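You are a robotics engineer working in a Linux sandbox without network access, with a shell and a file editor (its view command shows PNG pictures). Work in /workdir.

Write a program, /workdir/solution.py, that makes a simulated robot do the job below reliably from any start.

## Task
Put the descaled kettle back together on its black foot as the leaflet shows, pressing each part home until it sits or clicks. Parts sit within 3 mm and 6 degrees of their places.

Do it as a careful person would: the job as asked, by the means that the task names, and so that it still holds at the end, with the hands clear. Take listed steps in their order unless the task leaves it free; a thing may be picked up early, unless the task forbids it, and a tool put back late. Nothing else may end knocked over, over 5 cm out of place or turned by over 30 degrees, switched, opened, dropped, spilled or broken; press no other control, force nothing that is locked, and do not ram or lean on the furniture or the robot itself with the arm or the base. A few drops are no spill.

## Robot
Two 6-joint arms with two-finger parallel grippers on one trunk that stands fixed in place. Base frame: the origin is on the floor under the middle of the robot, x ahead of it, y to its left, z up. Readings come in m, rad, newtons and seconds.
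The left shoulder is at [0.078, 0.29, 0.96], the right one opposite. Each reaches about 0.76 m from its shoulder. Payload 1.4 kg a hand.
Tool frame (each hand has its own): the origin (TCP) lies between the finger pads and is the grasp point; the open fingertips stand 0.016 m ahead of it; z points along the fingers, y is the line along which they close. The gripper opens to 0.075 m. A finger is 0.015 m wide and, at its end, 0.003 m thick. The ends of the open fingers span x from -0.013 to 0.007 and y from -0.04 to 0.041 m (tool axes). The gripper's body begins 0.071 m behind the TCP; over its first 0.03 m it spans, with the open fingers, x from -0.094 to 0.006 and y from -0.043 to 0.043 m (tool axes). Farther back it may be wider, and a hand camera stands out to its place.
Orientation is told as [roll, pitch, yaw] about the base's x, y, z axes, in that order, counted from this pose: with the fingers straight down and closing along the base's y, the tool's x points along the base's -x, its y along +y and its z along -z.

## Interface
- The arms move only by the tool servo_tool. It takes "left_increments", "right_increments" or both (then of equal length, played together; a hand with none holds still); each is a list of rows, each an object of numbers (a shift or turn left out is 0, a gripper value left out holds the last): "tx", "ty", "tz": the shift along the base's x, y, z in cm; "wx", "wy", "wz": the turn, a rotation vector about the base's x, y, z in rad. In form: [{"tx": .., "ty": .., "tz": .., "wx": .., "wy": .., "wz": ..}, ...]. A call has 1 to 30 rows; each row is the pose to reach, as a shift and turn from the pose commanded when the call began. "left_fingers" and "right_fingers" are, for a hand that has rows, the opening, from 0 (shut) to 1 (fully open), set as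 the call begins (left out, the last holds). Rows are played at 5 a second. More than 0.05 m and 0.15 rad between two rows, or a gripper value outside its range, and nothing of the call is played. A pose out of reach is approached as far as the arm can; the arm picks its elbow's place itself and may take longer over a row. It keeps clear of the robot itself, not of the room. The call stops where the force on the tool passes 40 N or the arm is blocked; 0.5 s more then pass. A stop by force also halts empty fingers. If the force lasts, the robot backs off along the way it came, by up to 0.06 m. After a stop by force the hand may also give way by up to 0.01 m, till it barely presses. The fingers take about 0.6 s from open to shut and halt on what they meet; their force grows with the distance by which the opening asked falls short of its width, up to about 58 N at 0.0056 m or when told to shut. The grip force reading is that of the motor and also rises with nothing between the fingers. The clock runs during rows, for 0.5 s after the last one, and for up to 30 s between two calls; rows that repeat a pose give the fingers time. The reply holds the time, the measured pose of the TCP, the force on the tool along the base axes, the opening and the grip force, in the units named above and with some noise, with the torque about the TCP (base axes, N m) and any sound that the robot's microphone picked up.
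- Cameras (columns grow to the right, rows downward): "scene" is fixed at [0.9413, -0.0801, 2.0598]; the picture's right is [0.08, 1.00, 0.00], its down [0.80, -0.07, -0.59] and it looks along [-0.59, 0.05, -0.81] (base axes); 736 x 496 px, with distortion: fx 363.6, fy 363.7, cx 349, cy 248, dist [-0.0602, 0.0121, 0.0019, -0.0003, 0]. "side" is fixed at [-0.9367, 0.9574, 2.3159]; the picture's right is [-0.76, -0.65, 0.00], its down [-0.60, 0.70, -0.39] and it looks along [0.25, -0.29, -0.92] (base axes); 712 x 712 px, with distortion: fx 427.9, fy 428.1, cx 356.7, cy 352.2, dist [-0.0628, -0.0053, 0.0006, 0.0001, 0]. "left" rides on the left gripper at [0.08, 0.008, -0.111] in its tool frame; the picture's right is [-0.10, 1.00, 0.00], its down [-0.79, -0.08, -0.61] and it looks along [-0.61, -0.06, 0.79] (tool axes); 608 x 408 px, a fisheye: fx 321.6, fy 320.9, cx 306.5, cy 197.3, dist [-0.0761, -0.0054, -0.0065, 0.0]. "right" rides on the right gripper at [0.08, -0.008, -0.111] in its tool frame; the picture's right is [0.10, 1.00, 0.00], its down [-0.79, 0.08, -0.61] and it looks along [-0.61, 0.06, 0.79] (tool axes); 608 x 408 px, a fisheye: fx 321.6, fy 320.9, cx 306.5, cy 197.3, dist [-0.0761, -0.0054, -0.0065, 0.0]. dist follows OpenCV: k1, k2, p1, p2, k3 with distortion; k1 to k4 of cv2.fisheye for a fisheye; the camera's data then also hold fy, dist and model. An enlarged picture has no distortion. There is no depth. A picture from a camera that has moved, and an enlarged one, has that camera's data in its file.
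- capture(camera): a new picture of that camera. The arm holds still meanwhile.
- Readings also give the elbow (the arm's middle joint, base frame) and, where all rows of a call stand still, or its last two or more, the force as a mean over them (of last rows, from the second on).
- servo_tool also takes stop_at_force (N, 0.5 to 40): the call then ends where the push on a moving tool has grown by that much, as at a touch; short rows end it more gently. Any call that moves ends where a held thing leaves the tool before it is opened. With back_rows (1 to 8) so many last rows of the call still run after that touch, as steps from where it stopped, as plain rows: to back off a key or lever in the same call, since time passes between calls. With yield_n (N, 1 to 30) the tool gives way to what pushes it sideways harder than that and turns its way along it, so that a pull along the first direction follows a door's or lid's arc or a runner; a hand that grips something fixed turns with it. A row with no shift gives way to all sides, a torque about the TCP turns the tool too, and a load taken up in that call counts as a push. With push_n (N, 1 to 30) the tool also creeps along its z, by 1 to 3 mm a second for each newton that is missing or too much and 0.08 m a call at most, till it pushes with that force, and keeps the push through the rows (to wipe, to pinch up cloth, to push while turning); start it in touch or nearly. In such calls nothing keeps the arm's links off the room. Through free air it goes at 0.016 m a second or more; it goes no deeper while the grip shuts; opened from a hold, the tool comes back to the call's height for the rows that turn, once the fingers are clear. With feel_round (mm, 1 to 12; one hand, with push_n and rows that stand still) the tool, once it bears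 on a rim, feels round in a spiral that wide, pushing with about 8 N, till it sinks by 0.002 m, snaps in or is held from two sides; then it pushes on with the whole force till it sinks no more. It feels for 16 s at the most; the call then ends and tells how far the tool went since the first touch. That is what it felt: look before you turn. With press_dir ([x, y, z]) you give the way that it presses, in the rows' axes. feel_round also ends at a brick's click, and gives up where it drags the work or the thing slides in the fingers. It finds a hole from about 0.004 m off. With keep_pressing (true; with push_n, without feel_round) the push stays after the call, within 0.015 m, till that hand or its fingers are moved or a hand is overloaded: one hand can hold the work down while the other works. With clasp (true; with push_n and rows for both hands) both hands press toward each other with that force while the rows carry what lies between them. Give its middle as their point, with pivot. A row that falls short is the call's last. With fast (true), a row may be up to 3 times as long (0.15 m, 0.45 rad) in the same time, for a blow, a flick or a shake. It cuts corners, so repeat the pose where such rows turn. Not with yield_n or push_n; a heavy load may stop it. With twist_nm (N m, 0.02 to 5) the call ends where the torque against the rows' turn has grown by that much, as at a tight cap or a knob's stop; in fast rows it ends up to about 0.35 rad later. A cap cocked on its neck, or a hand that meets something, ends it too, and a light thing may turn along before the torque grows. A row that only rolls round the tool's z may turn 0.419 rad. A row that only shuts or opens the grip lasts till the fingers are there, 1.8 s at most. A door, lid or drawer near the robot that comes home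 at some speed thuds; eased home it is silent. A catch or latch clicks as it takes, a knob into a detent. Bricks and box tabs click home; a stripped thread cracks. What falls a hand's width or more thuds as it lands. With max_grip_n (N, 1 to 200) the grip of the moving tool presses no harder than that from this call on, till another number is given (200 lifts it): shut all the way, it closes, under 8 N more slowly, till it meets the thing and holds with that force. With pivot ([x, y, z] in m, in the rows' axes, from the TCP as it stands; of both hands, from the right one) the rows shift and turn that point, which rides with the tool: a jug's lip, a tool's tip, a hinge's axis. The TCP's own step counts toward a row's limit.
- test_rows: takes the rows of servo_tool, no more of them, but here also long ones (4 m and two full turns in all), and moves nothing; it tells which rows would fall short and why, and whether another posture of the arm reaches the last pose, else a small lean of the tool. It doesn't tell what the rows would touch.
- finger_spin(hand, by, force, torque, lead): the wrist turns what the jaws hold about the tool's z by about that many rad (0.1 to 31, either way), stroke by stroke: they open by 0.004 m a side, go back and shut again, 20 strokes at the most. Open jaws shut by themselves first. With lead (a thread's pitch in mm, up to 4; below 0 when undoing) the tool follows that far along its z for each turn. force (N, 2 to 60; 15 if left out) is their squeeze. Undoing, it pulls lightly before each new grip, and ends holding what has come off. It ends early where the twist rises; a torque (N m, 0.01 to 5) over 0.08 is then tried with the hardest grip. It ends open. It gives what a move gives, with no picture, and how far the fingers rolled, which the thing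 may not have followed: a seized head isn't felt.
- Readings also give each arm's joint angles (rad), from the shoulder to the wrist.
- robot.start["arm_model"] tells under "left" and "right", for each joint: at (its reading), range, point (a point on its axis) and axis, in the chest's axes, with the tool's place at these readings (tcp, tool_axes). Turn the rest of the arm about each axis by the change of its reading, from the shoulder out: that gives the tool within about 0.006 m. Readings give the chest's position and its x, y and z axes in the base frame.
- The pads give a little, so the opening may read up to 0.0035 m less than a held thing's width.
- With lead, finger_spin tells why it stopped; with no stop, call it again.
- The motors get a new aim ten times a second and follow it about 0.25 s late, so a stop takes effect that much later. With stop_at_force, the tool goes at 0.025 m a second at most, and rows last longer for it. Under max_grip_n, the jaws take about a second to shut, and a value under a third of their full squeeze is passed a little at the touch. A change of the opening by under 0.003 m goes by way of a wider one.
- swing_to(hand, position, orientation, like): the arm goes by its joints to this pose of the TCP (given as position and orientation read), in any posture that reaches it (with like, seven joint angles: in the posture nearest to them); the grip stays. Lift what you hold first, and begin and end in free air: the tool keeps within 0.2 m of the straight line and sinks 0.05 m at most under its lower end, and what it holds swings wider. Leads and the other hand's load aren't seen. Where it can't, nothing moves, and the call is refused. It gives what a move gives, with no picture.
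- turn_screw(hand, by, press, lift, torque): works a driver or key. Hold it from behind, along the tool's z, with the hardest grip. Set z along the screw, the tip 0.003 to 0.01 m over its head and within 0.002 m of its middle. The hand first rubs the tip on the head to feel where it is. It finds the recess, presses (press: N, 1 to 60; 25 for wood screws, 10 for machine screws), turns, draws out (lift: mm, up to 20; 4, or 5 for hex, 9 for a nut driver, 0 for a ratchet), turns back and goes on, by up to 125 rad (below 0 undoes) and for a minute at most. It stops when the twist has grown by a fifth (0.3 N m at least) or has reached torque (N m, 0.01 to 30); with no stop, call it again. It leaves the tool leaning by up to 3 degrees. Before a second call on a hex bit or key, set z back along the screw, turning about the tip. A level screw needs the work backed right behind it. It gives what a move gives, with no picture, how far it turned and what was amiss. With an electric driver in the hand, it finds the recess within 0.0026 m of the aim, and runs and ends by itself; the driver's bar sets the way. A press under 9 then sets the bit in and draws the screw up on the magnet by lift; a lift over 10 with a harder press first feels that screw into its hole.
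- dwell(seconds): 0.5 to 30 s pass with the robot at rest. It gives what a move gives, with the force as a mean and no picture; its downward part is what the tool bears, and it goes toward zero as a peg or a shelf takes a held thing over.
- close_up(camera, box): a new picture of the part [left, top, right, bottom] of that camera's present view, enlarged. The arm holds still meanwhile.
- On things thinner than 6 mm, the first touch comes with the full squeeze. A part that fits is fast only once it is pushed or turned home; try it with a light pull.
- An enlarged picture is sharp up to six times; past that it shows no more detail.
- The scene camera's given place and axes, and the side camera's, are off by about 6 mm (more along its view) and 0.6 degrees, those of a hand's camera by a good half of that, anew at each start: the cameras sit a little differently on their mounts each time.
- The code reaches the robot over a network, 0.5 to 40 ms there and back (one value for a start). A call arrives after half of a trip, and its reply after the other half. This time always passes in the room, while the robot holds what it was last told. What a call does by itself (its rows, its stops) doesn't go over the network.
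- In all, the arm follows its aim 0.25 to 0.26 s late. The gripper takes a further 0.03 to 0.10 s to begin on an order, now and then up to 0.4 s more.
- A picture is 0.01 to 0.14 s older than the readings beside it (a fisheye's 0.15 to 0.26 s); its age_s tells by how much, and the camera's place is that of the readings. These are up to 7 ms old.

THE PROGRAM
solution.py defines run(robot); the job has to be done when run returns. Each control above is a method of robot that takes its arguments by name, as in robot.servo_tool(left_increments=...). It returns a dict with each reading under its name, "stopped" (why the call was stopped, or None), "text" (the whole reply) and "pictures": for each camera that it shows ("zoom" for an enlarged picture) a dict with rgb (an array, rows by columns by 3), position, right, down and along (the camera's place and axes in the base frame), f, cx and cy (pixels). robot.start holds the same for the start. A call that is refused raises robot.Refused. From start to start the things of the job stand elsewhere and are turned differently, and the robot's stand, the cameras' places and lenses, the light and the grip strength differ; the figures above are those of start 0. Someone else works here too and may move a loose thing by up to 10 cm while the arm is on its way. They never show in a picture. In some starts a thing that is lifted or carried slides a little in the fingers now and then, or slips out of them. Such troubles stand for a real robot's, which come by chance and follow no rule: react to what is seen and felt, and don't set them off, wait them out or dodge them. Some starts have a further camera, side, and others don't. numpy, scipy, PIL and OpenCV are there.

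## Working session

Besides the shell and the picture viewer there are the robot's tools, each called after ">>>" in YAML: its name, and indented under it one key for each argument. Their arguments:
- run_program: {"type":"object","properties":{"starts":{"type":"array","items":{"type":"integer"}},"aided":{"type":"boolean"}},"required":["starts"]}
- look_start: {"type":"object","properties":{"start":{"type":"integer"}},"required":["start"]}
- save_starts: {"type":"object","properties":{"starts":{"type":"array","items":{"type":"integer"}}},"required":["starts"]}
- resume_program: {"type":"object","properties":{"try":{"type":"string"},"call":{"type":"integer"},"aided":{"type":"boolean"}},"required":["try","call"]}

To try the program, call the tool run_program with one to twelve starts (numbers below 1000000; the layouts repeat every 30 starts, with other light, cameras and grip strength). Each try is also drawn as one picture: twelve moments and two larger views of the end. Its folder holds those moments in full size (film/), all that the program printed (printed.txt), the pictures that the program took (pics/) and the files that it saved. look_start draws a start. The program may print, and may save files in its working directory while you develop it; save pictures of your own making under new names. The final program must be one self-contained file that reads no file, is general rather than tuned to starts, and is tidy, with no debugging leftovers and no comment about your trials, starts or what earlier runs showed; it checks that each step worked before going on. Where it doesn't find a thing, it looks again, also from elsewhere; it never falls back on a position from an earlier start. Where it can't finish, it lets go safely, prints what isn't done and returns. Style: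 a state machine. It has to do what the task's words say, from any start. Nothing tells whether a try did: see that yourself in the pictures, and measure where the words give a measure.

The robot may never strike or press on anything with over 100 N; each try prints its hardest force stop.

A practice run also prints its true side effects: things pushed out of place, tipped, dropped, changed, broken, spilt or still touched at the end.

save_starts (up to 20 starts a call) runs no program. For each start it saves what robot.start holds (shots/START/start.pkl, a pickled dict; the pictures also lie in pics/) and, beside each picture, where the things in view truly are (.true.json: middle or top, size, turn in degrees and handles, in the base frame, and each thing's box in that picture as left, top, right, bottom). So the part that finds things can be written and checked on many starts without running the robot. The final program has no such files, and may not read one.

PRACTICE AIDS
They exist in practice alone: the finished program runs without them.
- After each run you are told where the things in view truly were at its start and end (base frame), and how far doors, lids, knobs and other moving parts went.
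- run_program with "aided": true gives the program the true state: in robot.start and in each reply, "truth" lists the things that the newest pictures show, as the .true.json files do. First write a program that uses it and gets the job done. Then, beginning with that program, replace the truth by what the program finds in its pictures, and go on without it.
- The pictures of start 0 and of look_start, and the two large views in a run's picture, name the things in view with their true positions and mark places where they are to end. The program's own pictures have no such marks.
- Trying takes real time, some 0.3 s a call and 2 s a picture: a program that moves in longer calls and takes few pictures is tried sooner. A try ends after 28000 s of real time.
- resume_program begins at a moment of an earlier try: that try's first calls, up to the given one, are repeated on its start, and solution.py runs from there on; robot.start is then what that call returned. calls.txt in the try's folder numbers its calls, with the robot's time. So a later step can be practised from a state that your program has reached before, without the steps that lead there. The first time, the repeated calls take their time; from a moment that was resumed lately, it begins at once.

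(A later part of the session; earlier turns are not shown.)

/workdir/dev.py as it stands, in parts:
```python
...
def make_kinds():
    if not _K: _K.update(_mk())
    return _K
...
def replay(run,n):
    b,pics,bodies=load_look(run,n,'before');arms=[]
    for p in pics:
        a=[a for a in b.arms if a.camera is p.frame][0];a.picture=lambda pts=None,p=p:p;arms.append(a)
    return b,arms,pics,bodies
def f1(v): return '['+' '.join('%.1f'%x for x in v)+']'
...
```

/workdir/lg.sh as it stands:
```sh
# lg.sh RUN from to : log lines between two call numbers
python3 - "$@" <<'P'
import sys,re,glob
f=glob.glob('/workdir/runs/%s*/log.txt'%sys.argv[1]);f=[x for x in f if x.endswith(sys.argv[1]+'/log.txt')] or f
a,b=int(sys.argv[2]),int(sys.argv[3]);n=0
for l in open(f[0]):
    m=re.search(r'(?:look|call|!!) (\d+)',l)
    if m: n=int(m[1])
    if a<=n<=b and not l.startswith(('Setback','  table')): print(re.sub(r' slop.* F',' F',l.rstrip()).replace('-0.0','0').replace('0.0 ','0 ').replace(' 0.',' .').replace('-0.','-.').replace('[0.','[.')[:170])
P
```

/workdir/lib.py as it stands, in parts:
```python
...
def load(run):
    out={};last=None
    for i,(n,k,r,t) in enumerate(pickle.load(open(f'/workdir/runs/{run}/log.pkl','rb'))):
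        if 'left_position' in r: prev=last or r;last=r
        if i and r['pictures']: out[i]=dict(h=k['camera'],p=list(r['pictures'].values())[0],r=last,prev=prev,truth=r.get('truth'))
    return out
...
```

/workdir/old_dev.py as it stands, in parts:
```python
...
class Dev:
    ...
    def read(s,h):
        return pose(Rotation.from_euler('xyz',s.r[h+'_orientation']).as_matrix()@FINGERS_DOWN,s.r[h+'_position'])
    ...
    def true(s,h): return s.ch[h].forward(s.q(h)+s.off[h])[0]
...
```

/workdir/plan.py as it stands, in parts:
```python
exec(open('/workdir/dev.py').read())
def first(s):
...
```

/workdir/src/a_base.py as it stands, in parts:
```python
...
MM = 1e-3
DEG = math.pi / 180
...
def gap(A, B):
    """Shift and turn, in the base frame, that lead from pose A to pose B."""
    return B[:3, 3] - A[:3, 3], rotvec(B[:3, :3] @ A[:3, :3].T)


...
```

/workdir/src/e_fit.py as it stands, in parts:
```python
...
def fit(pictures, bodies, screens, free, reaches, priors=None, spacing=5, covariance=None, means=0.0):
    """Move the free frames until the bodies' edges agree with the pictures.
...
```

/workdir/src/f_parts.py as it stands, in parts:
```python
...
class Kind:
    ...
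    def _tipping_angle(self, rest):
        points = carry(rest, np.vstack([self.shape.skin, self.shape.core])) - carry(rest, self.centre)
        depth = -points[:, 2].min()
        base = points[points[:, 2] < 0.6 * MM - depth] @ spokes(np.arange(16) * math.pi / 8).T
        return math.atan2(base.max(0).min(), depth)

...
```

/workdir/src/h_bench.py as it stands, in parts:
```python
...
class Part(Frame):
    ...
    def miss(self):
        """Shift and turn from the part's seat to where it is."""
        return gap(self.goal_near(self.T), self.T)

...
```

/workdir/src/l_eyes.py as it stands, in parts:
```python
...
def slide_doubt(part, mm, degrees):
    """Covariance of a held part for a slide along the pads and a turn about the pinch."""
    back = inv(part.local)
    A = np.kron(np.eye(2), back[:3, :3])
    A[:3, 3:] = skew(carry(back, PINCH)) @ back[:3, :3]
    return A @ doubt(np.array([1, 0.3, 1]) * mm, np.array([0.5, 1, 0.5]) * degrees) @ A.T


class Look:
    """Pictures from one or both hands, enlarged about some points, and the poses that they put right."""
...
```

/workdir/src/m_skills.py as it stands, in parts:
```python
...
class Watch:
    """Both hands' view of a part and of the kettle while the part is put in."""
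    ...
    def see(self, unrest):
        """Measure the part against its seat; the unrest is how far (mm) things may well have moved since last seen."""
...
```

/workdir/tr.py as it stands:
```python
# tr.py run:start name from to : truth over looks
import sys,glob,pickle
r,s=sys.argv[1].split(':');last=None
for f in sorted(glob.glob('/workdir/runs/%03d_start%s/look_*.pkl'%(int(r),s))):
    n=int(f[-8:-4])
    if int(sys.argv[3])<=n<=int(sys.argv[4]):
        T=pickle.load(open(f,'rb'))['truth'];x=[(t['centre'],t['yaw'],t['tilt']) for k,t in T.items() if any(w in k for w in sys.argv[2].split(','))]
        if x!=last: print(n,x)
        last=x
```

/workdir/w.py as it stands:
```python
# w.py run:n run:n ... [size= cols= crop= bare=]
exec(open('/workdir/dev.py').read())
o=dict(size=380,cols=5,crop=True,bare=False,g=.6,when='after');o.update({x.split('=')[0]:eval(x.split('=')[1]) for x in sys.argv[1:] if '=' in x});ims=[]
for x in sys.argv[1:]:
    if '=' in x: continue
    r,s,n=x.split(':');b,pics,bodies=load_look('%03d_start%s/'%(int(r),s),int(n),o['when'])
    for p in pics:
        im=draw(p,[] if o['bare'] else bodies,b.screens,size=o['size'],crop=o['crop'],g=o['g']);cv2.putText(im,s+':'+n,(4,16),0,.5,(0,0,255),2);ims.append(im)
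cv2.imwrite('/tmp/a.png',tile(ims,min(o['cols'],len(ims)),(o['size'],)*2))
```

View /tmp/a.png

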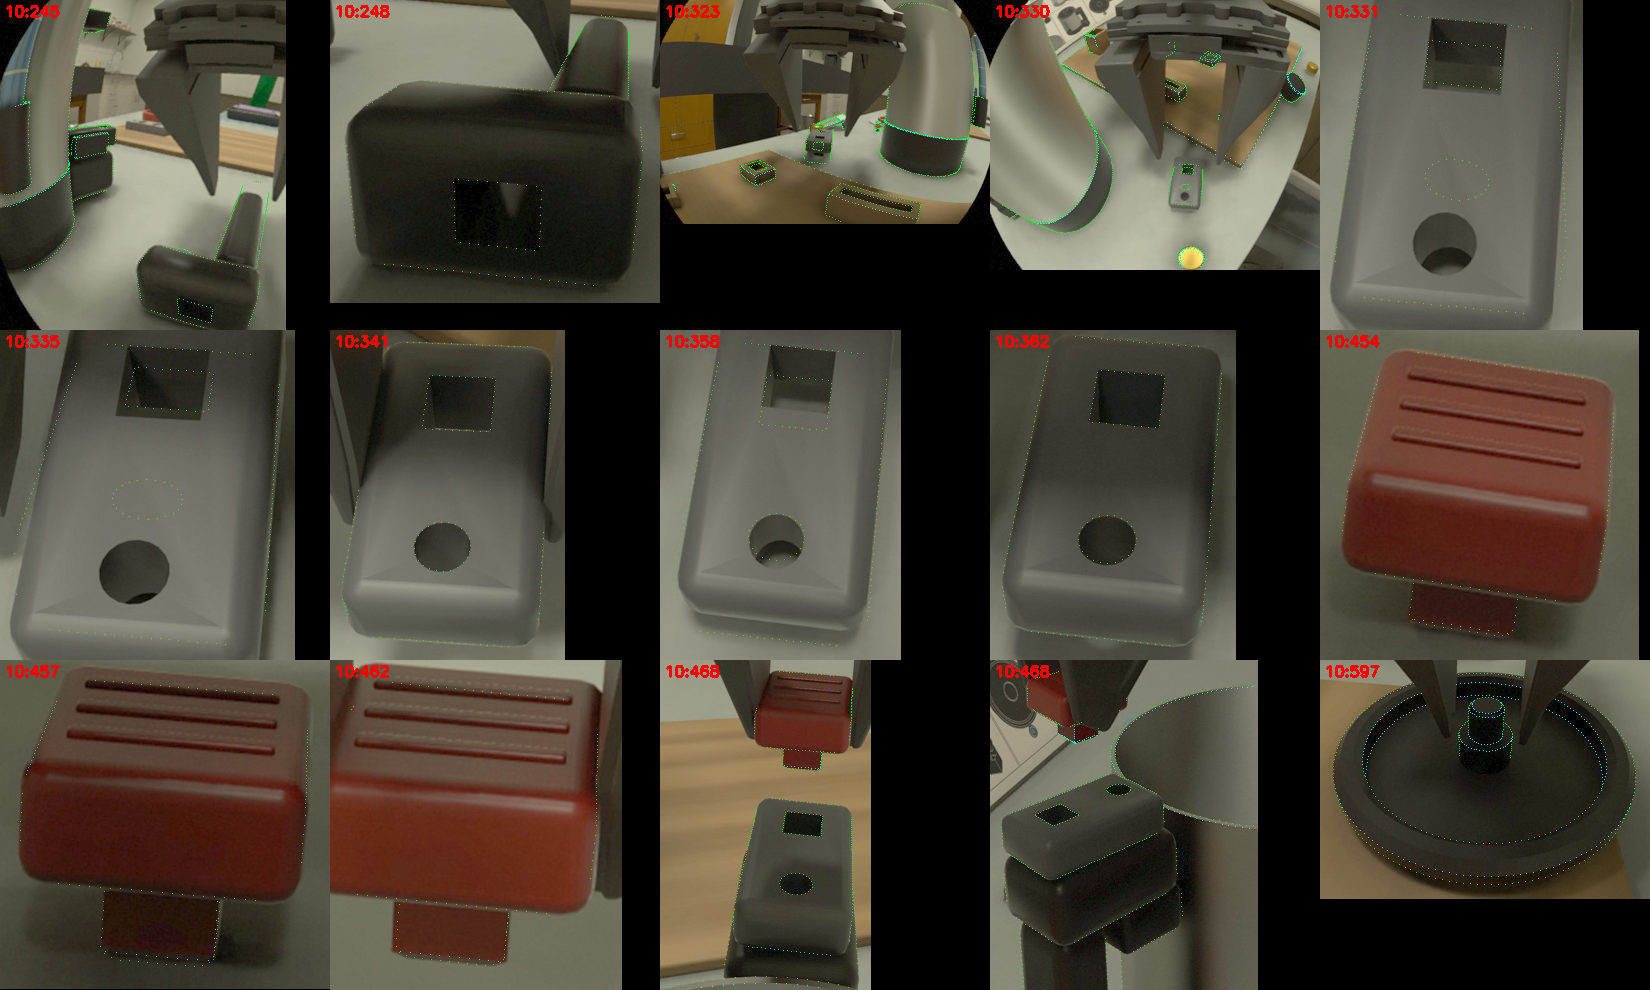

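```bash
cd /workdir; cat dev.py; sed -n 150,302p src/e_fit.py
```

```text
import os
os.environ.setdefault('OPENBLAS_NUM_THREADS','1');os.environ.setdefault('OMP_NUM_THREADS','1')
import sys,pickle,time,glob,json
for f in sorted(glob.glob('/workdir/src/[a-w]_*.py')): exec(compile(open(f).read(),f,'exec'))
sys.path.insert(0,'/workdir')
from tools import tile,gam,truth,plot
np.set_printoptions(precision=2,suppress=True,linewidth=200)
NAMES={'kettle foot':'foot','control block':'block','heating plate':'plate','seal ring':'seal','limescale filter':'filter','steam pipe':'pipe','water gauge':'gauge','thermostat':'thermostat','steel jug':'jug','kettle handle':'handle','switch block':'switch','pilot lens':'lens','rocker cap':'cap','dished lid':'lid','lid knob':'knob'}
def draw(pic,bodies,screens=(),g=0.6,crop=True,size=480,flip=True):
    im=gam(pic.levels[0][:,:,::-1],g);bodies=[b for b in bodies if pic.faces(b)]
    P_,_,w=outline_of(pic,bodies,list(screens),3) if bodies else (np.zeros((0,3)),0,[]);u=pic.pixels(P_)
    lo,hi=(np.maximum(u.min(0)-20,0).astype(int),np.minimum(u.max(0)+20,pic.lens.size).astype(int)) if crop and len(u) else (np.zeros(2,int),pic.lens.size)
    im=im[lo[1]:hi[1],lo[0]:hi[0]];k=size/max(im.shape[:2]);im=cv2.resize(im,None,fx=k,fy=k,interpolation=cv2.INTER_CUBIC)
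    for (x,y),ww in zip((u-lo+.5)*k-.5,w):
        x,y=int(round(x)),int(round(y))
        if 0<=y<im.shape[0] and 0<=x<im.shape[1]: im[y,x]=(0,255,0) if ww==1 else (255,255,0)
    return np.ascontiguousarray(im[::-1,::-1]) if flip else im
def bench_of(s):
    class R: start=pickle.load(open(f'/workdir/shots/{s}/start.pkl','rb'))
    b=Bench(R);S=pickle.load(open(f'/workdir/runs/009_start{s}/state.pkl','rb'))
    for B,T in zip(b.boards,S['boards']): B.local=T
    for p in b.parts: p.local=S['parts'][p.name];p.known=True
    for a,e,m in zip(b.arms,S['errors'],S['mounts']): a.errors=e;a.camera.local=m;a.q=a.parked;a.flange.local=a.pose_at(a.q)
    return b
def mv(m):
    if not m: return 'NONE'
    t=lambda s:s and '%.0f/%.0f'%(math.acos(np.clip(-s.tool[2,2],-1,1))/DEG,(s.opening-m.grasp.width)*500)
    return '%s%.1f[%s %s]'%(m.arm.name[0],m.cost,t(m.source),t(m.target))
def dimfit(V,makers,groups,reaches=(2,1.5,1,.7,.5),fixed=(),sig=1.5,spacing=4):
    """V: dict of dims; makers: {key: fn()->Shape}; groups: list of dict(items=[(picture,body,screens)], free=[frames], priors); body.key names its maker."""
    names=[k for k in V if k not in fixed];x0=np.array([V[k] for k in names],float);K=len(names)
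    for g in groups: g.setdefault('priors',[f.local for f in g['free']])
    def assign(S):
        for g in groups:
            for _,b,scr in g['items']:
                for x in [b]+list(scr):
                    if getattr(x,'key',None) in S: x.shape=S[x.key]
    for reach in reaches:
        S={};DC={}
        for key,mk in makers.items():
            s0=S[key]=mk();ds=[]
            for k in names:
                for e in (1e-4,-1e-4):
                    V[k]+=e;s=mk();V[k]-=e
                    if len(s.core)==len(s0.core) and np.abs(s.core-s0.core).max()<1e-5: ds.append(((s.core-s0.core)/e,(s.rounding-s0.rounding)/e));break
                else: ds.append((0*s0.core,0*s0.rounding))
            DC[key]=np.array([d[0] for d in ds]),np.array([d[1] for d in ds])
        assign(S)
        for g in groups: g['m']=[m for m in (Match(p,b,sc,reach*MM,spacing) for p,b,sc in g['items'] if p.faces(b)) if m.count]
        for slack in (.6,.45,.3,.2,.15):
            H0=np.eye(K)/sig**2;g0=(np.array([V[k] for k in names])-x0)/sig**2;back=[]
            for g in groups:
                F=g['free'];n=K+6*len(F);H=np.zeros((n,n));r=np.zeros(n)
                H[K:,K:]=np.linalg.inv(linalg.block_diag(*[f.covariance for f in F]));r[K:]=H[K:,K:]@np.concatenate([offset(p,f.local) for p,f in zip(g['priors'],F)])
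                for m in g['m']:
                    pts,gr,res,w=m.pulls(slack);J=np.zeros((m.count,n));b=m.body;T=b.T
                    if getattr(b,'key',None) in DC:
                        out=b.shape.contour(carry(inv(T),m.picture.eye),m.index)[1];dc,dr=DC[b.key]
                        J[:,:K]=((dc[:,m.index]+dr[:,m.index,None]*out)*(gr@T[:3,:3])).sum(2).T
                    for j,f in enumerate(F):
                        sg=(f in b.line())-(f in m.picture.frame.line())
                        if sg: J[:,K+6*j:K+6*j+6]=sg*levers(f,pts,gr)
                    H+=(J.T*w)@J;r+=J.T@(w*res)
                Hi=np.linalg.inv(H[K:,K:]);H0+=H[:K,:K]-H[:K,K:]@Hi@H[K:,:K];g0+=r[:K]-H[:K,K:]@Hi@r[K:];back.append((Hi,H[K:,:K],r[K:]))
            st=-np.linalg.solve(H0,g0)
            for k,d in zip(names,st): V[k]+=float(d)
            for key,s in S.items(): s.core=s.core+np.tensordot(st,DC[key][0],1);s.rounding=s.rounding+st@DC[key][1]
            for g,(Hi,B,r) in zip(groups,back):
                d=-Hi@(r+B@st)
                for j,f in enumerate(g['free']): f.local=nudged(f.local,d[6*j:6*j+6])
    sd=np.sqrt(np.diag(np.linalg.inv(H0)))
    print(', '.join('%s=%.2f%s'%(k,V[k],'?' if s>.4 else '') for k,s in zip(names,sd)),'|',' '.join('%.0f'%(100*score([m for m in g['m'] if getattr(m.body,'key',None) in S])) for g in groups))
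    assign({k:mk() for k,mk in makers.items()})
_src=open('/workdir/src/y_dev.py').read();exec(_src[_src.index('def frames_of'):_src.index('def save')])
_K={};_mk=make_kinds
def make_kinds():
    if not _K: _K.update(_mk())
    return _K
def rundir(run): return '/workdir/runs/'+run
def bench_at(run,call=None,st=None):
    class R: start=pickle.load(open(rundir(run)+'/start.pkl','rb'))
    b=Bench(R);restore(b,st or pickle.load(open(rundir(run)+f'/state_{call}.pkl','rb'))[0]);b.P={p.name:p for p in b.parts};b.robot=None
    for a in b.arms: a.robot=None
    return b
def load_look(run,n,when='after'):
    D=pickle.load(open(rundir(run)+'/look_%04d.pkl'%n,'rb'));b=bench_at(run,st=D[when]);pics=[]
    for name,j,l in D['pics']:
        a=[a for a in b.arms if a.name==name][0];d=dict(rgb=cv2.imdecode(j,1),f=l['focal'][0],fy=l['focal'][1],cx=l['centre'][0],cy=l['centre'][1],model=l['model'],dist=l['dist'])
        pics.append(Picture(d,a.camera,a.white))
    b.truth=D['truth']
    return b,pics,[b.P.get(k,b.rack) for k in D['bodies']]
def show(run,ns,cols=4,size=450,when='after',crop=False,bare=False):
    ims=[]
    for n in ns:
        b,pics,bodies=load_look(run,n,when)
        for p in pics:
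            im=draw(p,[] if bare else bodies,b.screens,size=size,crop=crop);cv2.putText(im,str(n),(4,16),0,.5,(0,0,255),2);ims.append(im)
    cv2.imwrite('/tmp/a.png',tile(ims,min(cols,len(ims)),(size,size)))
def replay(run,n):
    b,pics,bodies=load_look(run,n,'before');arms=[]
    for p in pics:
        a=[a for a in b.arms if a.camera is p.frame][0];a.picture=lambda pts=None,p=p:p;arms.append(a)
    return b,arms,pics,bodies
def f1(v): return '['+' '.join('%.1f'%x for x in v)+']'
def why(room,q,riders,far=.05):
    centres, radii = room.arm.balls(q, riders)
    large = np.flatnonzero((radii > 0.012) | (np.arange(len(radii)) % 6 == 0))
    apart = np.linalg.norm(centres[..., large, None, :] - room.centres, axis=-1) - room.radii - radii[large, None]
    apart[..., large >= len(riders), room.movers:] = far
    i,j=np.unravel_index(apart.argmin(),apart.shape)
    slab = np.linalg.norm(np.maximum(centres[..., ::2] - np.multiply(STAND, MM), 0), axis=-1) - radii - 0.01
    return 'gap %.1f apart %.1f (own %d/%d other %d/%d) slab %.1f'%(room.gaps(centres,radii,far)/MM,apart.min()/MM,large[i],len(riders),j,room.movers,slab.min()/MM)
def overview_at(run,call):
    from PIL import Image
    more=pickle.load(open(rundir(run)+f'/state_{call}.pkl','rb'))[1];tiles=[]
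    for f in sorted(glob.glob(rundir(run)+'/pics/0[01]*_zoom.json')):
        d=json.load(open(f));d['rgb']=np.array(Image.open(f[:-4]+'png').convert('RGB'));tiles.append(d)
    pic=Picture(stitch(tiles),Frame(more['scene']),np.ones(3));pic.white=table_colour([pic]);return pic
    def _choose(self, profile, steps, stride):
        shape = self.body.shape
        change = profile[:, 2:] - profile[:, :-2]
        change = np.sqrt((change ** 2).mean(2) + 2 * change.var(2))
        before, peak, after = change[:, 1:-3], change[:, 2:-2], change[:, 3:-1]
        floor = 2.0 + 0.06 * profile[:, 3:-3].mean(2)
        quality = np.where((peak >= before) & (peak > after), peak ** 2 / (peak ** 2 + floor ** 2), 0)
        plain, like = (likeness(profile / self.picture.white, shape.paint[self.index, None], shade) for shade in (0, self.picture.shade))
        inner, outer = np.maximum(like[:, :-6], like[:, 1:-5]), np.maximum(like[:, 6:], like[:, 5:-1])
        border = (self.outline | (shape.kind[self.index] == Shape.MARK))[:, None]
        quality *= np.where(border, (0.1 + 0.9 * inner) * (1 - 0.4 * plain[:, 6:]), 0.1 + 0.5 * np.minimum(inner, outer))
        brighter = (profile[:, 5:-1] - profile[:, 1:-5]).sum(2) > 0
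        quality *= np.where((shape.paint[self.index, None] == PAINT_NAMES.index("hole")) & ~brighter, 0.2, 1)
        strength = quality * np.sqrt(peak / (peak + 6 * floor))
        best = np.argsort(-strength, axis=1)[:, :self.CHOICES]
        exact = steps[3:-3] + stride * 0.5 * (before - after) / np.minimum(before - 2 * peak + after, -1e-6)
        self.found, self.quality, self.strength = (np.take_along_axis(a, best, 1) for a in (exact, quality, strength))

    @property
    def grain(self):
        """How closely, in pixels, model and picture can be expected to agree."""
        return math.hypot(0.5, 0.15 * MM * self.scale)

    def misses(self):
        T = self.body.T
        points = carry(T, self.body.shape.contour(carry(inv(T), self.picture.eye), self.index)[0])
        probes = points[:, None] + np.vstack([np.zeros(3), np.eye(3) * 1e-6])
        across = ((self.picture.pixels(probes) - self.origin[:, None]) * self.normal[:, None]).sum(2)
        return points, (across[:, 1:] - across[:, :1]) / 1e-6, across[:, :1] - self.found

    def pulls(self, slack):
        """Points, gradients, residuals and weights, with the choices weighed at a share of the reach."""
        points, gradient, misses = self.misses()
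        width = max(1.3 * self.grain, slack * self.reach)
        belief = self.strength * np.exp(-0.5 * np.minimum((misses / width) ** 2, 60))
        total = belief.sum(1)
        weight = total / (total + 0.25) * self.share / 25 / max(self.grain, 0.3 * width) ** 2
        return points, gradient, (belief * misses).sum(1) / (total + 1e-30), weight

    def support(self):
        """Length of the visible edges, in pixels, and how much of it the picture bears out."""
        if not self.count:
            return 0.0, 0.0
        agree = (self.quality * np.exp(-0.5 * np.minimum((self.misses()[2] / (1.6 * self.grain)) ** 2, 60))).max(1)
        border = self.outline | (self.body.shape.kind[self.index] == Shape.MARK)
        weight = self.share * np.where(border, 1, 0.4)
        return float(weight.sum()), float(weight @ np.minimum(agree / np.where(border, 0.7, 0.45), 1))


def levers(frame, points, gradient):
    """How the residuals change with a small shift and turn of a frame that carries the points."""
    T = frame.T
    return np.hstack([gradient @ T[:3, :3], np.cross(points - T[:3, 3], gradient) @ T[:3, :3]])


def fit(pictures, bodies, screens, free, reaches, priors=None, spacing=5, covariance=None, means=0.0):
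    """Move the free frames until the bodies' edges agree with the pictures.

    The reaches (mm) tell, round by round, how far from each edge to look. Returns the last
    round's matches and the covariance of the free frames.
    """
    priors = priors or [frame.local for frame in free]
    slots = {id(frame): np.arange(6 * i, 6 * i + 6) for i, frame in enumerate(free)}
    certainty = np.linalg.inv(linalg.block_diag(*[frame.covariance for frame in free]) if covariance is None else covariance)
    matches, information = [], certainty
    for reach in reaches:
        matches = [Match(picture, body, screens, reach * MM, spacing) for picture in pictures for body in bodies
                   if picture.faces(body)]
        matches = [match for match in matches if match.count]
        for slack in (0.6, 0.4, 0.25, 0.15):
            information = certainty.copy()
            pull = certainty @ (np.concatenate([offset(prior, frame.local) for prior, frame in zip(priors, free)]) - means)
            for match in matches:
                points, gradient, residual, weight = match.pulls(slack)
                seen, seeing = match.body.line(), match.picture.frame.line()
                movers = [(1 if frame in seen else -1, frame) for frame in free if (frame in seen) != (frame in seeing)]
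                if movers:
                    J = np.hstack([sign * levers(frame, points, gradient) for sign, frame in movers])
                    rows = np.concatenate([slots[id(frame)] for _, frame in movers])
                    information[np.ix_(rows, rows)] += (J.T * weight) @ J
                    pull[rows] += J.T @ (weight * residual)
            step = -np.linalg.solve(information, pull)
            for frame in free:
                frame.local = nudged(frame.local, step[slots[id(frame)]])
    return matches, np.linalg.inv(information)


def score(matches, body=None):
    """The share of a body's visible edges that the pictures bear out."""
    sums = np.sum([(1e-9, 0)] + [m.support() for m in matches if body is None or m.body is body], axis=0)
    return sums[1] / sums[0]


class EdgeMap:
    """How strongly a picture shows edges of each direction, for sliding outlines across it."""

    BINS, FULL, STRIP = 8, 127, 128

    def __init__(self, picture, level):
        self.picture, self.stride = picture, 2 ** level
        image = np.pad(picture.levels[level], ((4, 4), (0, 0), (0, 0)), "edge")
        self.maps = np.concatenate([self._strip(image[top:top + self.STRIP + 8])[:, 4:-4] for top in range(0, len(image) - 8, self.STRIP)], 1)
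        self.maps[:, [0, -1]] = self.maps[:, :, [0, -1]] = 0

    def _strip(self, image):
        grey = image.mean(2, np.float32, keepdims=True)
        image = grey + 1.7 * (image - grey)
        dx, dy = (cv2.Sobel(image, cv2.CV_32F, *order) / 4 for order in ((1, 0), (0, 1)))
        xx, yy, xy = (dx * dx).mean(2), (dy * dy).mean(2), (dx * dy).mean(2)
        strength = self.FULL * (xx + yy) / (xx + yy + (3 + 0.1 * grey[..., 0]) ** 2)
        angle = np.arctan2(2 * xy, xx - yy)
        return np.stack([cv2.GaussianBlur(strength * (np.maximum(np.cos(angle - 2 * math.pi * b / self.BINS), 0) ** 2 - 0.15), (0, 0), 0.7)
                         for b in range(self.BINS)]).round().astype(np.int8)

    def _directions(self, points, tangents, weights):
        pixels = self.picture.pixels(points)
        along = self.picture.pixels(points + tangents * 1e-5) - pixels
        weights = weights * np.linalg.norm(along, axis=1)
        bins = np.round(np.arctan2(along[:, 0], -along[:, 1]) / math.pi * self.BINS).astype(int) % self.BINS
        return pixels, bins, (weights / (weights.sum() + 1e-15) / self.FULL).astype(np.float32)

    def agreement(self, points, tangents, weights, shifts):
        """How well edge points agree after each of some shifts in space."""
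        _, bins, weights = self._directions(points, tangents, weights)
        cells = np.round(self.picture.pixels(points + shifts[:, None]) / self.stride)
        columns, rows = np.moveaxis(np.clip(cells, 0, np.array(self.maps.shape[:0:-1]) - 1).astype(int), -1, 0)
        return self.maps[bins, rows, columns] @ weights

    def slide(self, points, tangents, weights, reach):
        """The shift in pixels, within the reach, at which edge points agree best, and how well."""
        pixels, bins, weights = self._directions(points, tangents, weights)
        steps = np.arange(-math.ceil(reach / self.stride), math.ceil(reach / self.stride) + 1)
        _, height, width = self.maps.shape
        columns, rows = (np.clip(np.round(pixels[:, k, None] / self.stride).astype(int) + steps, 0, size - 1)
                         for k, size in enumerate((width, height)))
        cells = ((bins[:, None] * height + rows) * width)[:, :, None] + columns[:, None]
        total = np.tensordot(weights, self.maps.ravel().take(cells), 1)
        row, column = np.unravel_index(total.argmax(), total.shape)
        return np.array([steps[column], steps[row]]) * self.stride, float(total[row, column])


def outline_of(picture, bodies, screens, spacing):
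    """Visible edge points of some bodies, about so many pixels apart, with tangents and weights."""
    rows = []
    for body in bodies:
        T, shape = body.T, body.shape
        index, points, _, outline = shape.edges_from(carry(inv(T), picture.eye), spacing / picture.scale(body.middle))
        points = carry(T, points)
        weights = np.where(outline | (shape.kind[index] == Shape.MARK), 1, 0.3)
        row = np.column_stack([points, shape.tangent[index] @ T[:3, :3].T, weights])
        rows.append(row if screens is None else row[picture.open_to(points, [s for s in screens if s is not body])])
    rows = np.vstack(rows)
    return rows[:, :3], rows[:, 3:6], rows[:, 6]
```

```bash
cd /workdir; cat > /tmp/t.py <<'E'
exec(open('/workdir/dev.py').read())
for k in make_kinds().values():
    print(k.name,[(f1(r[2,:3]),round(k._tipping_angle(r)/DEG)) for r in k.rests])
_c=Look.consider
def consider(s,*a,**k):
    _c(s,*a,**k);p=s.bodies[0]
    for w,bel in s.results:
        sh,tu=gap(s.before[p][0],bel[p][0]);print('   %.3f'%w,f1(sh/MM),f1(tu/DEG))
Look.consider=consider
def held(run,n):
    b,arms,pics,bodies=replay(run,n);p=bodies[0];print(run,n,p.name)
    l=Look(b,arms);l.fit([p],[p],[{p:(p.local,slide_doubt(p,4,8))}])
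def watch(run,n,u=1.5):
    b,arms,pics,bodies=replay(run,n);p=bodies[0];print(run,n,p.name)
    w=Watch(b,arms[0],p);w.arms=arms;w.see(u);print(f1(p.miss()[0]/MM),f1(p.miss()[1]/DEG))
held('025_start10',462)
watch('025_start11',430);watch('025_start11',483)
held('025_start11',505);
E
python3 /tmp/t.py; sh lg.sh 025_start11 483 512 | cut -c1-150
```

```text
foot [('[0.0 0.0 1.0]', 66), ('[0.0 0.0 -1.0]', 56), ('[-0.5 0.9 0.0]', 19), ('[-0.5 -0.9 0.0]', 19), ('[1.0 0.1 0.0]', 6), ('[1.0 -0.0 -0.3]', 5), ('[-1.0 0.0 0.0]', 5)]
block [('[0.0 0.0 1.0]', 65), ('[-0.0 0.0 -1.0]', 64), ('[1.0 0.0 0.0]', 25), ('[0.0 1.0 0.0]', 10)]
thermostat [('[0.0 0.0 1.0]', 35), ('[-0.0 0.0 -1.0]', 47), ('[0.2 1.0 0.0]', 13), ('[1.0 -0.0 0.3]', 16)]
plate [('[0.0 0.0 1.0]', 85), ('[-0.0 0.0 -1.0]', 21), ('[0.2 0.4 -0.9]', 12)]
seal [('[0.0 0.0 1.0]', 80), ('[-0.0 0.0 -1.0]', 80), ('[-1.0 -0.2 0.0]', 9)]
jug [('[0.0 0.0 1.0]', 41), ('[0.7 0.7 0.0]', 16), ('[-0.5 -0.9 0.0]', 16), ('[-0.6 0.8 -0.1]', 30), ('[0.8 -0.6 0.0]', 16), ('[0.2 -1.0 0.0]', 16), ('[0.6 -0.8 0.0]', 16), ('[1.0 -0.3 0.0]', 13), ('[-0.0 0.0 -1.0]', 40), ('[0.0 1.0 -0.3]', 5), ('[-0.4 0.6 0.7]', 7), ('[-0.7 -0.2 -0.7]', 4), ('[-1.0 0.0 -0.3]', 2)]
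pipe [('[0.0 0.0 1.0]', 8), ('[0.6 -0.8 0.0]', 58), ('[-0.0 0.0 -1.0]', 8)]
filter [('[0.0 0.0 1.0]', 1), ('[1.0 0.0 0.0]', 78), ('[-0.9 0.0 0.4]', 37), ('[-0.7 -0.7 0.0]', 25), ('[-0.7 0.7 0.0]', 25), ('[0.0 1.0 0.0]', 2), ('[0.0 -1.0 0.0]', 2), ('[-0.0 0.0 -1.0]', 9)]
gauge [('[0.0 0.0 1.0]', 7), ('[-0.9 -0.4 0.0]', 41), ('[-0.0 0.0 -1.0]', 7)]
handle [('[0.0 -1.0 0.0]', 39), ('[0.0 1.0 0.0]', 39), ('[-1.0 0.0 0.0]', 25), ('[1.0 0.0 0.3]', 22), ('[-0.0 0.0 -1.0]', 9)]
switch [('[0.0 0.0 1.0]', 20), ('[-0.0 0.0 -1.0]', 43), ('[0.0 -0.8 0.6]', 23), ('[0.0 0.8 0.6]', 23), ('[0.5 0.0 0.8]', 13), ('[-0.5 0.0 0.8]', 13), ('[1.0 0.0 -0.3]', 4), ('[-1.0 0.0 -0.3]', 4)]
cap [('[0.0 0.0 1.0]', 21), ('[0.0 -0.9 0.5]', 37), ('[-0.0 0.0 -1.0]', 40), ('[-0.8 0.0 0.6]', 33), ('[-0.5 -0.5 0.6]', 5), ('[0.5 -0.5 0.6]', 5)]
lens [('[0.0 0.0 1.0]', 14), ('[0.5 -0.9 0.0]', 26), ('[-0.0 0.0 -1.0]', 27)]
lid [('[0.0 0.0 1.0]', 83), ('[-0.0 0.0 -1.0]', 14), ('[-0.3 0.0 -0.9]', 8)]
knob [('[0.0 0.0 1.0]', 57), ('[-0.0 0.0 -1.0]', 55), ('[-0.4 -0.9 0.0]', 14)]
025_start10 462 rocker cap
   0.801 [-0.3 0.4 -0.3] [-0.4 1.9 -0.2]
   0.765 [-0.4 0.4 -0.2] [-0.4 1.9 -0.2]
   0.816 [-4.9 0.8 6.1] [-1.9 -1.1 -0.3]
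025_start11 430 rocker cap
   0.800 [0.1 -0.2 1.5] [0.3 2.2 0.1]
   0.761 [0.1 -0.2 1.5] [0.3 2.1 0.1]
   0.822 [-4.3 0.9 -3.5] [-0.1 5.4 0.9]
   0.761 [-0.5 -0.1 0.7] [0.3 2.7 0.2]
   0.800 [0.1 -0.2 1.5] [0.3 2.2 0.1]
   0.761 [0.1 -0.2 1.5] [0.3 2.1 0.1]
   0.822 [-4.3 0.9 -3.5] [-0.1 5.4 0.9]
   0.761 [-0.5 -0.1 0.7] [0.3 2.7 0.2]
   0.761 [-0.5 -0.1 0.7] [0.3 2.8 0.2]
[-2.4 -3.3 -2.2] [-3.9 1.8 0.9]
025_start11 483 rocker cap
   0.808 [0.2 -0.2 1.1] [0.4 1.4 -0.0]
   0.767 [0.2 -0.2 1.1] [0.4 1.5 -0.0]
   0.800 [-4.0 0.2 -2.7] [-2.2 9.4 1.9]
   0.766 [-0.5 -0.1 0.2] [0.1 2.3 0.2]
[0.5 0.7 2.4] [-0.7 0.4 -0.1]
025_start11 505 rocker cap
   0.829 [-1.1 0.2 0.7] [0.4 1.8 -0.5]
   0.796 [-1.1 0.2 0.7] [0.4 1.7 -0.4]
   0.843 [-3.4 0.4 4.4] [2.1 0.5 -0.0]
  look 483 g2/4 .92 .65 .45 .49 free d [-4.2 .4 -2.9] [-1.3 9.7 1.6] MISS [-2.1 -3.1 -1.5] [-8.9 2.5 1.6] F -1.0
!! 484 the rocker cap is not in its seat < press run <genexpr> _press <genexpr> _poke _see
== RECOVER rocker cap  call 484  t 1079 cpu 259
== CHOOSE rocker cap  call 487  t 1094 cpu 259
rocker cap r3.5[28/7 37/4] pinch [ .   .  14.3] pad [ 4.2  .  13.7] from [.42 .04 .91] to [.42 .04 .91] rise 20 call 490
  look 493 g0/3 .81 .00 .47 .00 free d [1.8 2.7 .6] [-.6 .9 -.5] F -1.1
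  look 494 g0/2 .89 free d [-.5 .2 .6] [2.6 .8 -.6] F -1.1
  look 497 g0/2 .72 free d [.5 .6 -.2] [7.6 -3.5 -.1] F 1.4
  grip 17.9 force 32
  look 505 g2/3 .83 held d [-3.3 .4 4.3] [2.2 .5 .1] F -2.3
!! 505 the rocker cap has slid in the fingers < take take _see_held _check_hold
== RECOVER rocker cap  call 505  t 1127 cpu 263
== CHOOSE rocker cap  call 506  t 1128 cpu 263
rocker cap r0.8[None 38/4] pinch [-11.91  -1.51  28.54] pad [. . .] from [.43 .05 .93] to [.42 .04 .91] rise 20 call 506
== PUT_IN rocker cap  call 506  t 1128 cpu 263
  look 510 g2/3 .90 .87 .66 .47 held d [2.1 -.3 -4.7] [-1.5 -1.8 -1.1] MISS [-3.0 -6.2 23.0] [.6 0 1.3] F -.3
!! 510 the rocker cap has slid in the fingers < put_in bring _see _check_hold
== RECOVER rocker cap  call 510  t 1136 cpu 264
== CHOOSE rocker cap  call 512  t 1144 cpu 264
rocker cap r2.2[None 36/4] pinch [-6.55 -.51 26.41] pad [-.  .  .] from [.42 .04 .93] to [.42 .04 .91] rise 20 call 512
== PUT_IN rocker cap  call 512  t 1144 cpu 264
```

```bash
cd /workdir; cat refit2.py | head -60; python3 -c "
import json,glob
for t in json.load(open(glob.glob('shots/10/pics/*scene.true.json')[0])): print(t['name'],t.get('size'))
" 2>&1 | head -30; python3 w.py 25:11:430 25:10:462 25:11:505 size=600 cols=3 when='"before"'
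```

```text
import sys
_n=__name__;__name__='x';exec(open('/workdir/refit.py').read());V.update(pickle.load(open('/tmp/V2.pkl','rb')));old=[k for k in V if k not in ('at',)];V['at']=101
V.update(kx=15,ky=39,kz=14,kb=3.5,kp=31,kt=8,kq=14,k1=11.3,k2=13.8,k3=20, Tr=9.5,T0=8,Tb=1,Ts=7.5, Pr=51.5,Ph=3,Pc=29,Pz=6.5,Pw=3.5,Pp=9, Si=46.5,So=51.5,Sb=50.7,
 Ft=2,Fw=17,Fl=18,Fz=38,Fv=2, Cx=11,Cy=9.5,C0=7,Ch=16.5,Cr=2,Cp=4, Lr=6,L0=7,L1=16,L2=4,Lh=18.5,Lp=3, Dp=54.7,Dq=53.4,D8=8,Dh=11.5,Dg=12,Dk=55,Di=49,D4=4,Db=11,Dc=16,Dd=7,De=5.8,Nr=15.8,Nb=1,Nh=21,
 Or=54.7,Oi=52.5,Oz=46.2,Ow=48,Of=11,Oy=31,Oh=24.5)
def foot():
    shape = Shape(2).lathe("black", [(0, 0), (57.5, 0), (57.5, v.fH), (v.Or, v.fH), (v.Or, v.Oz-1.7), (v.Or-.5, v.Oz), (v.Oi+.7, v.Oz),(v.Oi, v.fH), (v.Ow, v.fH), (v.Ow, v.Of)])
    shape.mark("any", spokes(np.arange(72) * math.pi / 36) * (v.Ow-.1) + EZ * v.Of, EZ).lathe("any", [(v.Ow, v.Of), (0, v.Of)])
    for side in (-1, 1):
        shape.lathe("any", [(3, 11), (3, v.Oh-2), (1.8, v.Oh), (0, v.Oh)], (0, side * v.Oy))
        shape.hull("black", [(x, side * y, z) for x in (v.c0, v.c1) for y, z in ((8.7, 36), (v.cw, 36), (v.cw, v.ch), (v.ci, v.ch), (8.7, 45))])
    return shape.box("black", (52, v.tl), (-v.tv, v.tv), (v.t5, v.tt), v.t4).finish()
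def block():
    shape = Shape(1.2).box("grey", (-v.kx, v.kx), (-v.ky, v.ky), (0, v.kz))
    for side in (-1, 1):
        shape.bore(v.kb, (0, side * v.kp, v.kz)).bore(v.kt, (0, side * v.kq, v.kz))
        shape.patch("brass", (side * v.k1, side * v.k2), (-v.k3, v.k3), v.kz+.3)
    return shape.finish()
def thermostat(): return Shape(0.8).rod("yellow", v.Tr, v.T0, 18, bevels=(0, v.Tb)).lathe("steel", [(0, 0), (v.Ts-1, 0), (v.Ts, 1.5), (v.Ts, v.T0)]).finish()
def plate():
    coil = spokes(np.arange(13) * math.pi / 6)[:, :2] * v.Pw + (v.Pc, v.Pz)
    shape = Shape(2).rod("steel", v.Pr, 0, v.Ph).lathe("copper", coil, smooth=True);shape.step = 1.2
    return shape.lathe("steel", [(v.Pp, 3), (v.Pp, 25), (v.Pp-1, 26), (0, 26)]).finish()
def seal(): return Shape(1.6).lathe("red", [(v.Si, 0), (v.So, 0), (v.So, 16.7), (v.Sb, 18), (v.Si, 18), (v.Si, 0)]).finish()
def filt():
    shape = Shape(1).box("cream", (-v.Ft, v.Ft), (-v.Fw, v.Fw), (0, 50)).box("cream", (2, v.Fl), (-v.Fv, v.Fv), (v.Fz, 50))
    for side in (-1, 1): shape.mark("grey", [(side * v.Ft, y, z) for y, z in ((-13, 5), (13, 5), (13, 35), (-13, 35))], side * EX)
    return shape.finish()
def cap(): return Shape(0.7).box("red", (-v.Cx, v.Cx), (-v.Cy, v.Cy), (v.C0, v.Ch), v.Cr).hull("red", peg_corners(v.Cp, v.Cp, 7)).finish()
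def lens(): return Shape(0.6).lathe("orange", [(0, 0), (v.Lp-.7, 0), (v.Lp, 1), (v.Lp, v.L0), (v.Lr, v.L0), (v.Lr, v.L1), (v.L2, v.Lh), (0, v.Lh)]).finish()
def lid():
    shape = Shape(2).lathe("black", [(0, 0), (v.Dq, 0), (v.Dp, v.D8), (59.5, v.D8), (59.5, v.Dh), (v.Dk, v.Dg), (v.Di, v.Dg), (v.Di, v.D4), (v.Db, v.D4)]);shape.step = 1.2
    return shape.lathe("black", [(v.Db, v.D4), (v.Db, v.Dc), (v.Dd, v.Dc), (v.Dd, 28.8), (v.De, 30), (0, 30)]).finish()
def knob(): return Shape(1).rod("black", v.Nr, 0, v.Nh, bevels=(0, v.Nb)).bore(7.5, (0, 0, 0), -EZ).finish()
random.seed(3)
if sys.argv[1]=='a':
    L=sum([looks(k,(23,),1) for k in ('control block','first thermostat','second thermostat','heating plate','seal ring','jug')],[])+looks('foot',(23,),1,'');M=dict(foot=foot,block=block,thermostat=thermostat,plate=plate,seal=seal,jug=jug)
else:
    L=looks('limescale filter',(23,),1)+looks('lid',(23,24),2)+looks('knob',(23,24),3)+looks('rocker cap',(23,),3)+looks('pilot lens',(23,),5)+looks('pilot lens',(23,),5,'')+looks('switch block',(23,24),3)+looks('handle',(24,),1)+looks('water gauge',(23,),1)[::2];M=dict(foot=foot,jug=jug,handle=handle,switch=switch,cap=cap,lens=lens,lid=lid,knob=knob,filter=filt)
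G=groups(L,M);V0=dict(V)
dimfit(V,M,G,reaches=(2,1.5,1,.7,.5),sig=1.2,fixed=old+[k for k in V if (k[0] in 'kTPSO')!=(sys.argv[1]=='a')])
R={}
for g in G:
    for x in g['free']:
        if getattr(x,'seated',False) and x.host: R.setdefault(x.name,[]).append((inv(x.host.T)@x.T)[:3,3]/MM)
for k,x in R.items(): print(k,len(x),np.median(x,0),np.std(x,0))
Traceback (most recent call last):
  File "<string>", line 3, in <module>
    for t in json.load(open(glob.glob('shots/10/pics/*scene.true.json')[0])): print(t['name'],t.get('size'))
                                                                                    ~^^^^^^^^
TypeError: string indices must be integers, not 'str'
```

View /tmp/a.png

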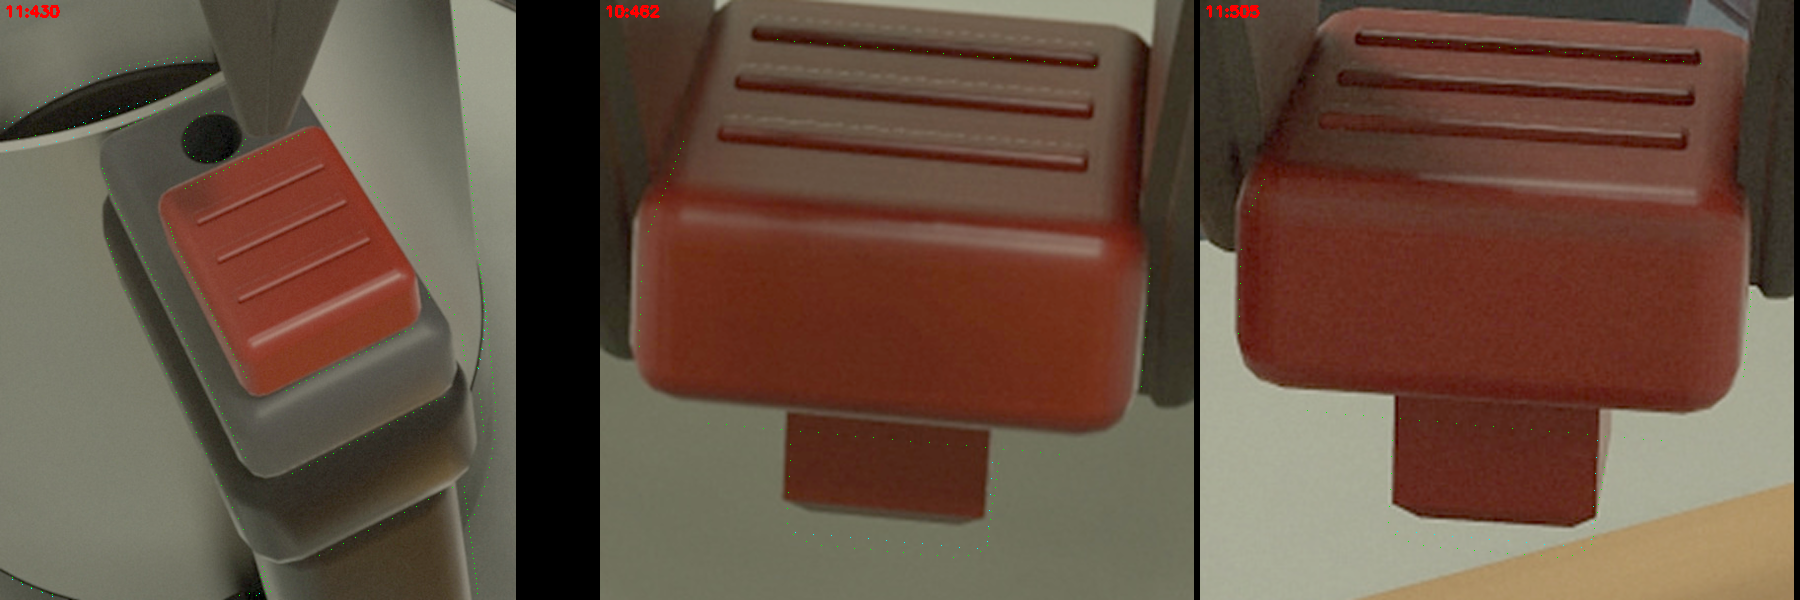

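```bash
cd /workdir; sh lg.sh 025_start11 588 630 | cut -c1-150; python3 tr.py 25:11 lens 0 700; echo; sh lg.sh 025_start17 388 425 | cut -c1-150; python3 tr.py 25:17 lens 380 430; python3 w.py 25:11:600 25:11:614 25:17:406 size=500 cols=3 crop=False
```

```text
  look 595 g0/4 .81 .45 .54 .00 free d [.4 .4 .1] [0 0 .1] MISS [-.2 -.6 .3] [-.6 .4 -.1] F -2.0
== CHOOSE pilot lens  call 595  t 1335 cpu 288
pilot lens r1.8[27/7 32/4] pinch [ .   .  14.3] pad [-.  . 11.] from [ .32 -.16  .74] to [.42 .02 .91] rise 16 call 598
  look 600 g0/3 .00 .42 .37 .87 free d [.3 -.2 0] [0 0 0] F .8
  look 600 g5/7 .32 .42 .37 .87 free d [81.8 28.0 -.4] [0 0 -18.6] F .8
!! 600 the pilot lens is not where it was thought to be < take take _see_around
== RECOVER pilot lens  call 600  t 1344 cpu 291
  look 605 g0/2 .54 .39 .59 .57 free d [0 0 .0] [0 0 .0] F 2.0
  look 605 g0/3 .00 free d [-.3 .1 0] [0 0 .0] F 2.0
  look 605 g4/7 .12 free d [85.2 41.7 .1] [0 0 8.8] F 2.0
  look 608 g0/2 .71 .89 .51 .50 free d [0 0 .0] [0 0 .0] F .0
  look 608 g0/3 .00 free d [0 0 0] [0 0 .0] F .0
  look 608 g3/7 .62 free d [80.3 36.7 .1] [0 0 35.9] F .0
== CHOOSE pilot lens  call 608  t 1369 cpu 294
pilot lens r3.1[45/7 51/4] pinch [ .   .  14.3] pad [-.  . 11.] from [ .4  -.12  .74] to [.42 .02 .91] rise 16 call 611
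  look 614 g2/3 .21 .39 .17 .00 free d [8.5 -4.6 -.3] [.6 -.3 1.0] F 2.1
  look 614 g4/7 .28 .39 .17 .00 free d [11.7 -14.8 -.5] [0 0 -36.4] F 2.1
!! 614 the pilot lens is not where it was thought to be < take take _see_around
== RECOVER pilot lens  call 614  t 1391 cpu 304
TIME
60 [([0.325, -0.152, 0.749], -105.0, 0)]
600 [([0.414, -0.114, 0.746], -67.0, 90)]

  look 390 g0/4 1.00 .74 .49 .05 free d [.1 .3 -1.4] [.8 -.2 -.1] MISS [.1 -.1 .5] [.5 -.7 2.0] F -2.0
== CHOOSE pilot lens  call 391  t 906 cpu 198
pilot lens r2.1[30/7 32/4] pinch [ .   .  14.3] pad [-.  . 11.] from [ .63 -.31  .74] to [.41 .04 .91] rise 16 call 393
  look 396 g0/3 .83 .75 .00 .43 free d [.4 -.2 0] [.1 -.2 0] F 2.3
  look 399 g0/2 .41 free d [1.1 -.1 -.3] [.4 -2.0 .0] F 1.4
  grip 10.8 force 30
  look 406 g0/3 .28 held d [-1.8 .2 .2] [-.2 -2.8 -.1] F -2.5
  look 406 g0/7 .28 held d [-1.8 .2 .2] [-.2 -2.8 -.1] F -2.5
!! 406 the pilot lens is not where it was thought to be < take take _see_held
== RECOVER pilot lens  call 406  t 936 cpu 199
  look 421 g0/2 .26 .96 .47 .66 free d [0 0 .0] [0 0 .0] F .6
  look 421 g0/3 .76 free d [-3.2 -2.8 0] [-.2 -.2 .0] F .6
  look 421 g0/7 .76 free d [-3.2 -2.8 0] [-.2 -.2 .0] F .6
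== CHOOSE pilot lens  call 421  t 983 cpu 205
pilot lens l2.1[20/7 21/4] pinch [ .   .  14.3] pad [-.  . 11.] from [.31 .16 .75] to [.41 .04 .91] rise 16 call 423
  look 425 g0/3 .87 .35 .52 .81 free d [.1 0 -.1] [-.3 .1 0] F 1.1
386 [([0.629, -0.312, 0.749], 158.0, 0)]
406 [([0.629, -0.311, 0.766], 157.0, 0)]
421 [([0.305, 0.16, 0.757], -141.0, 0)]
```

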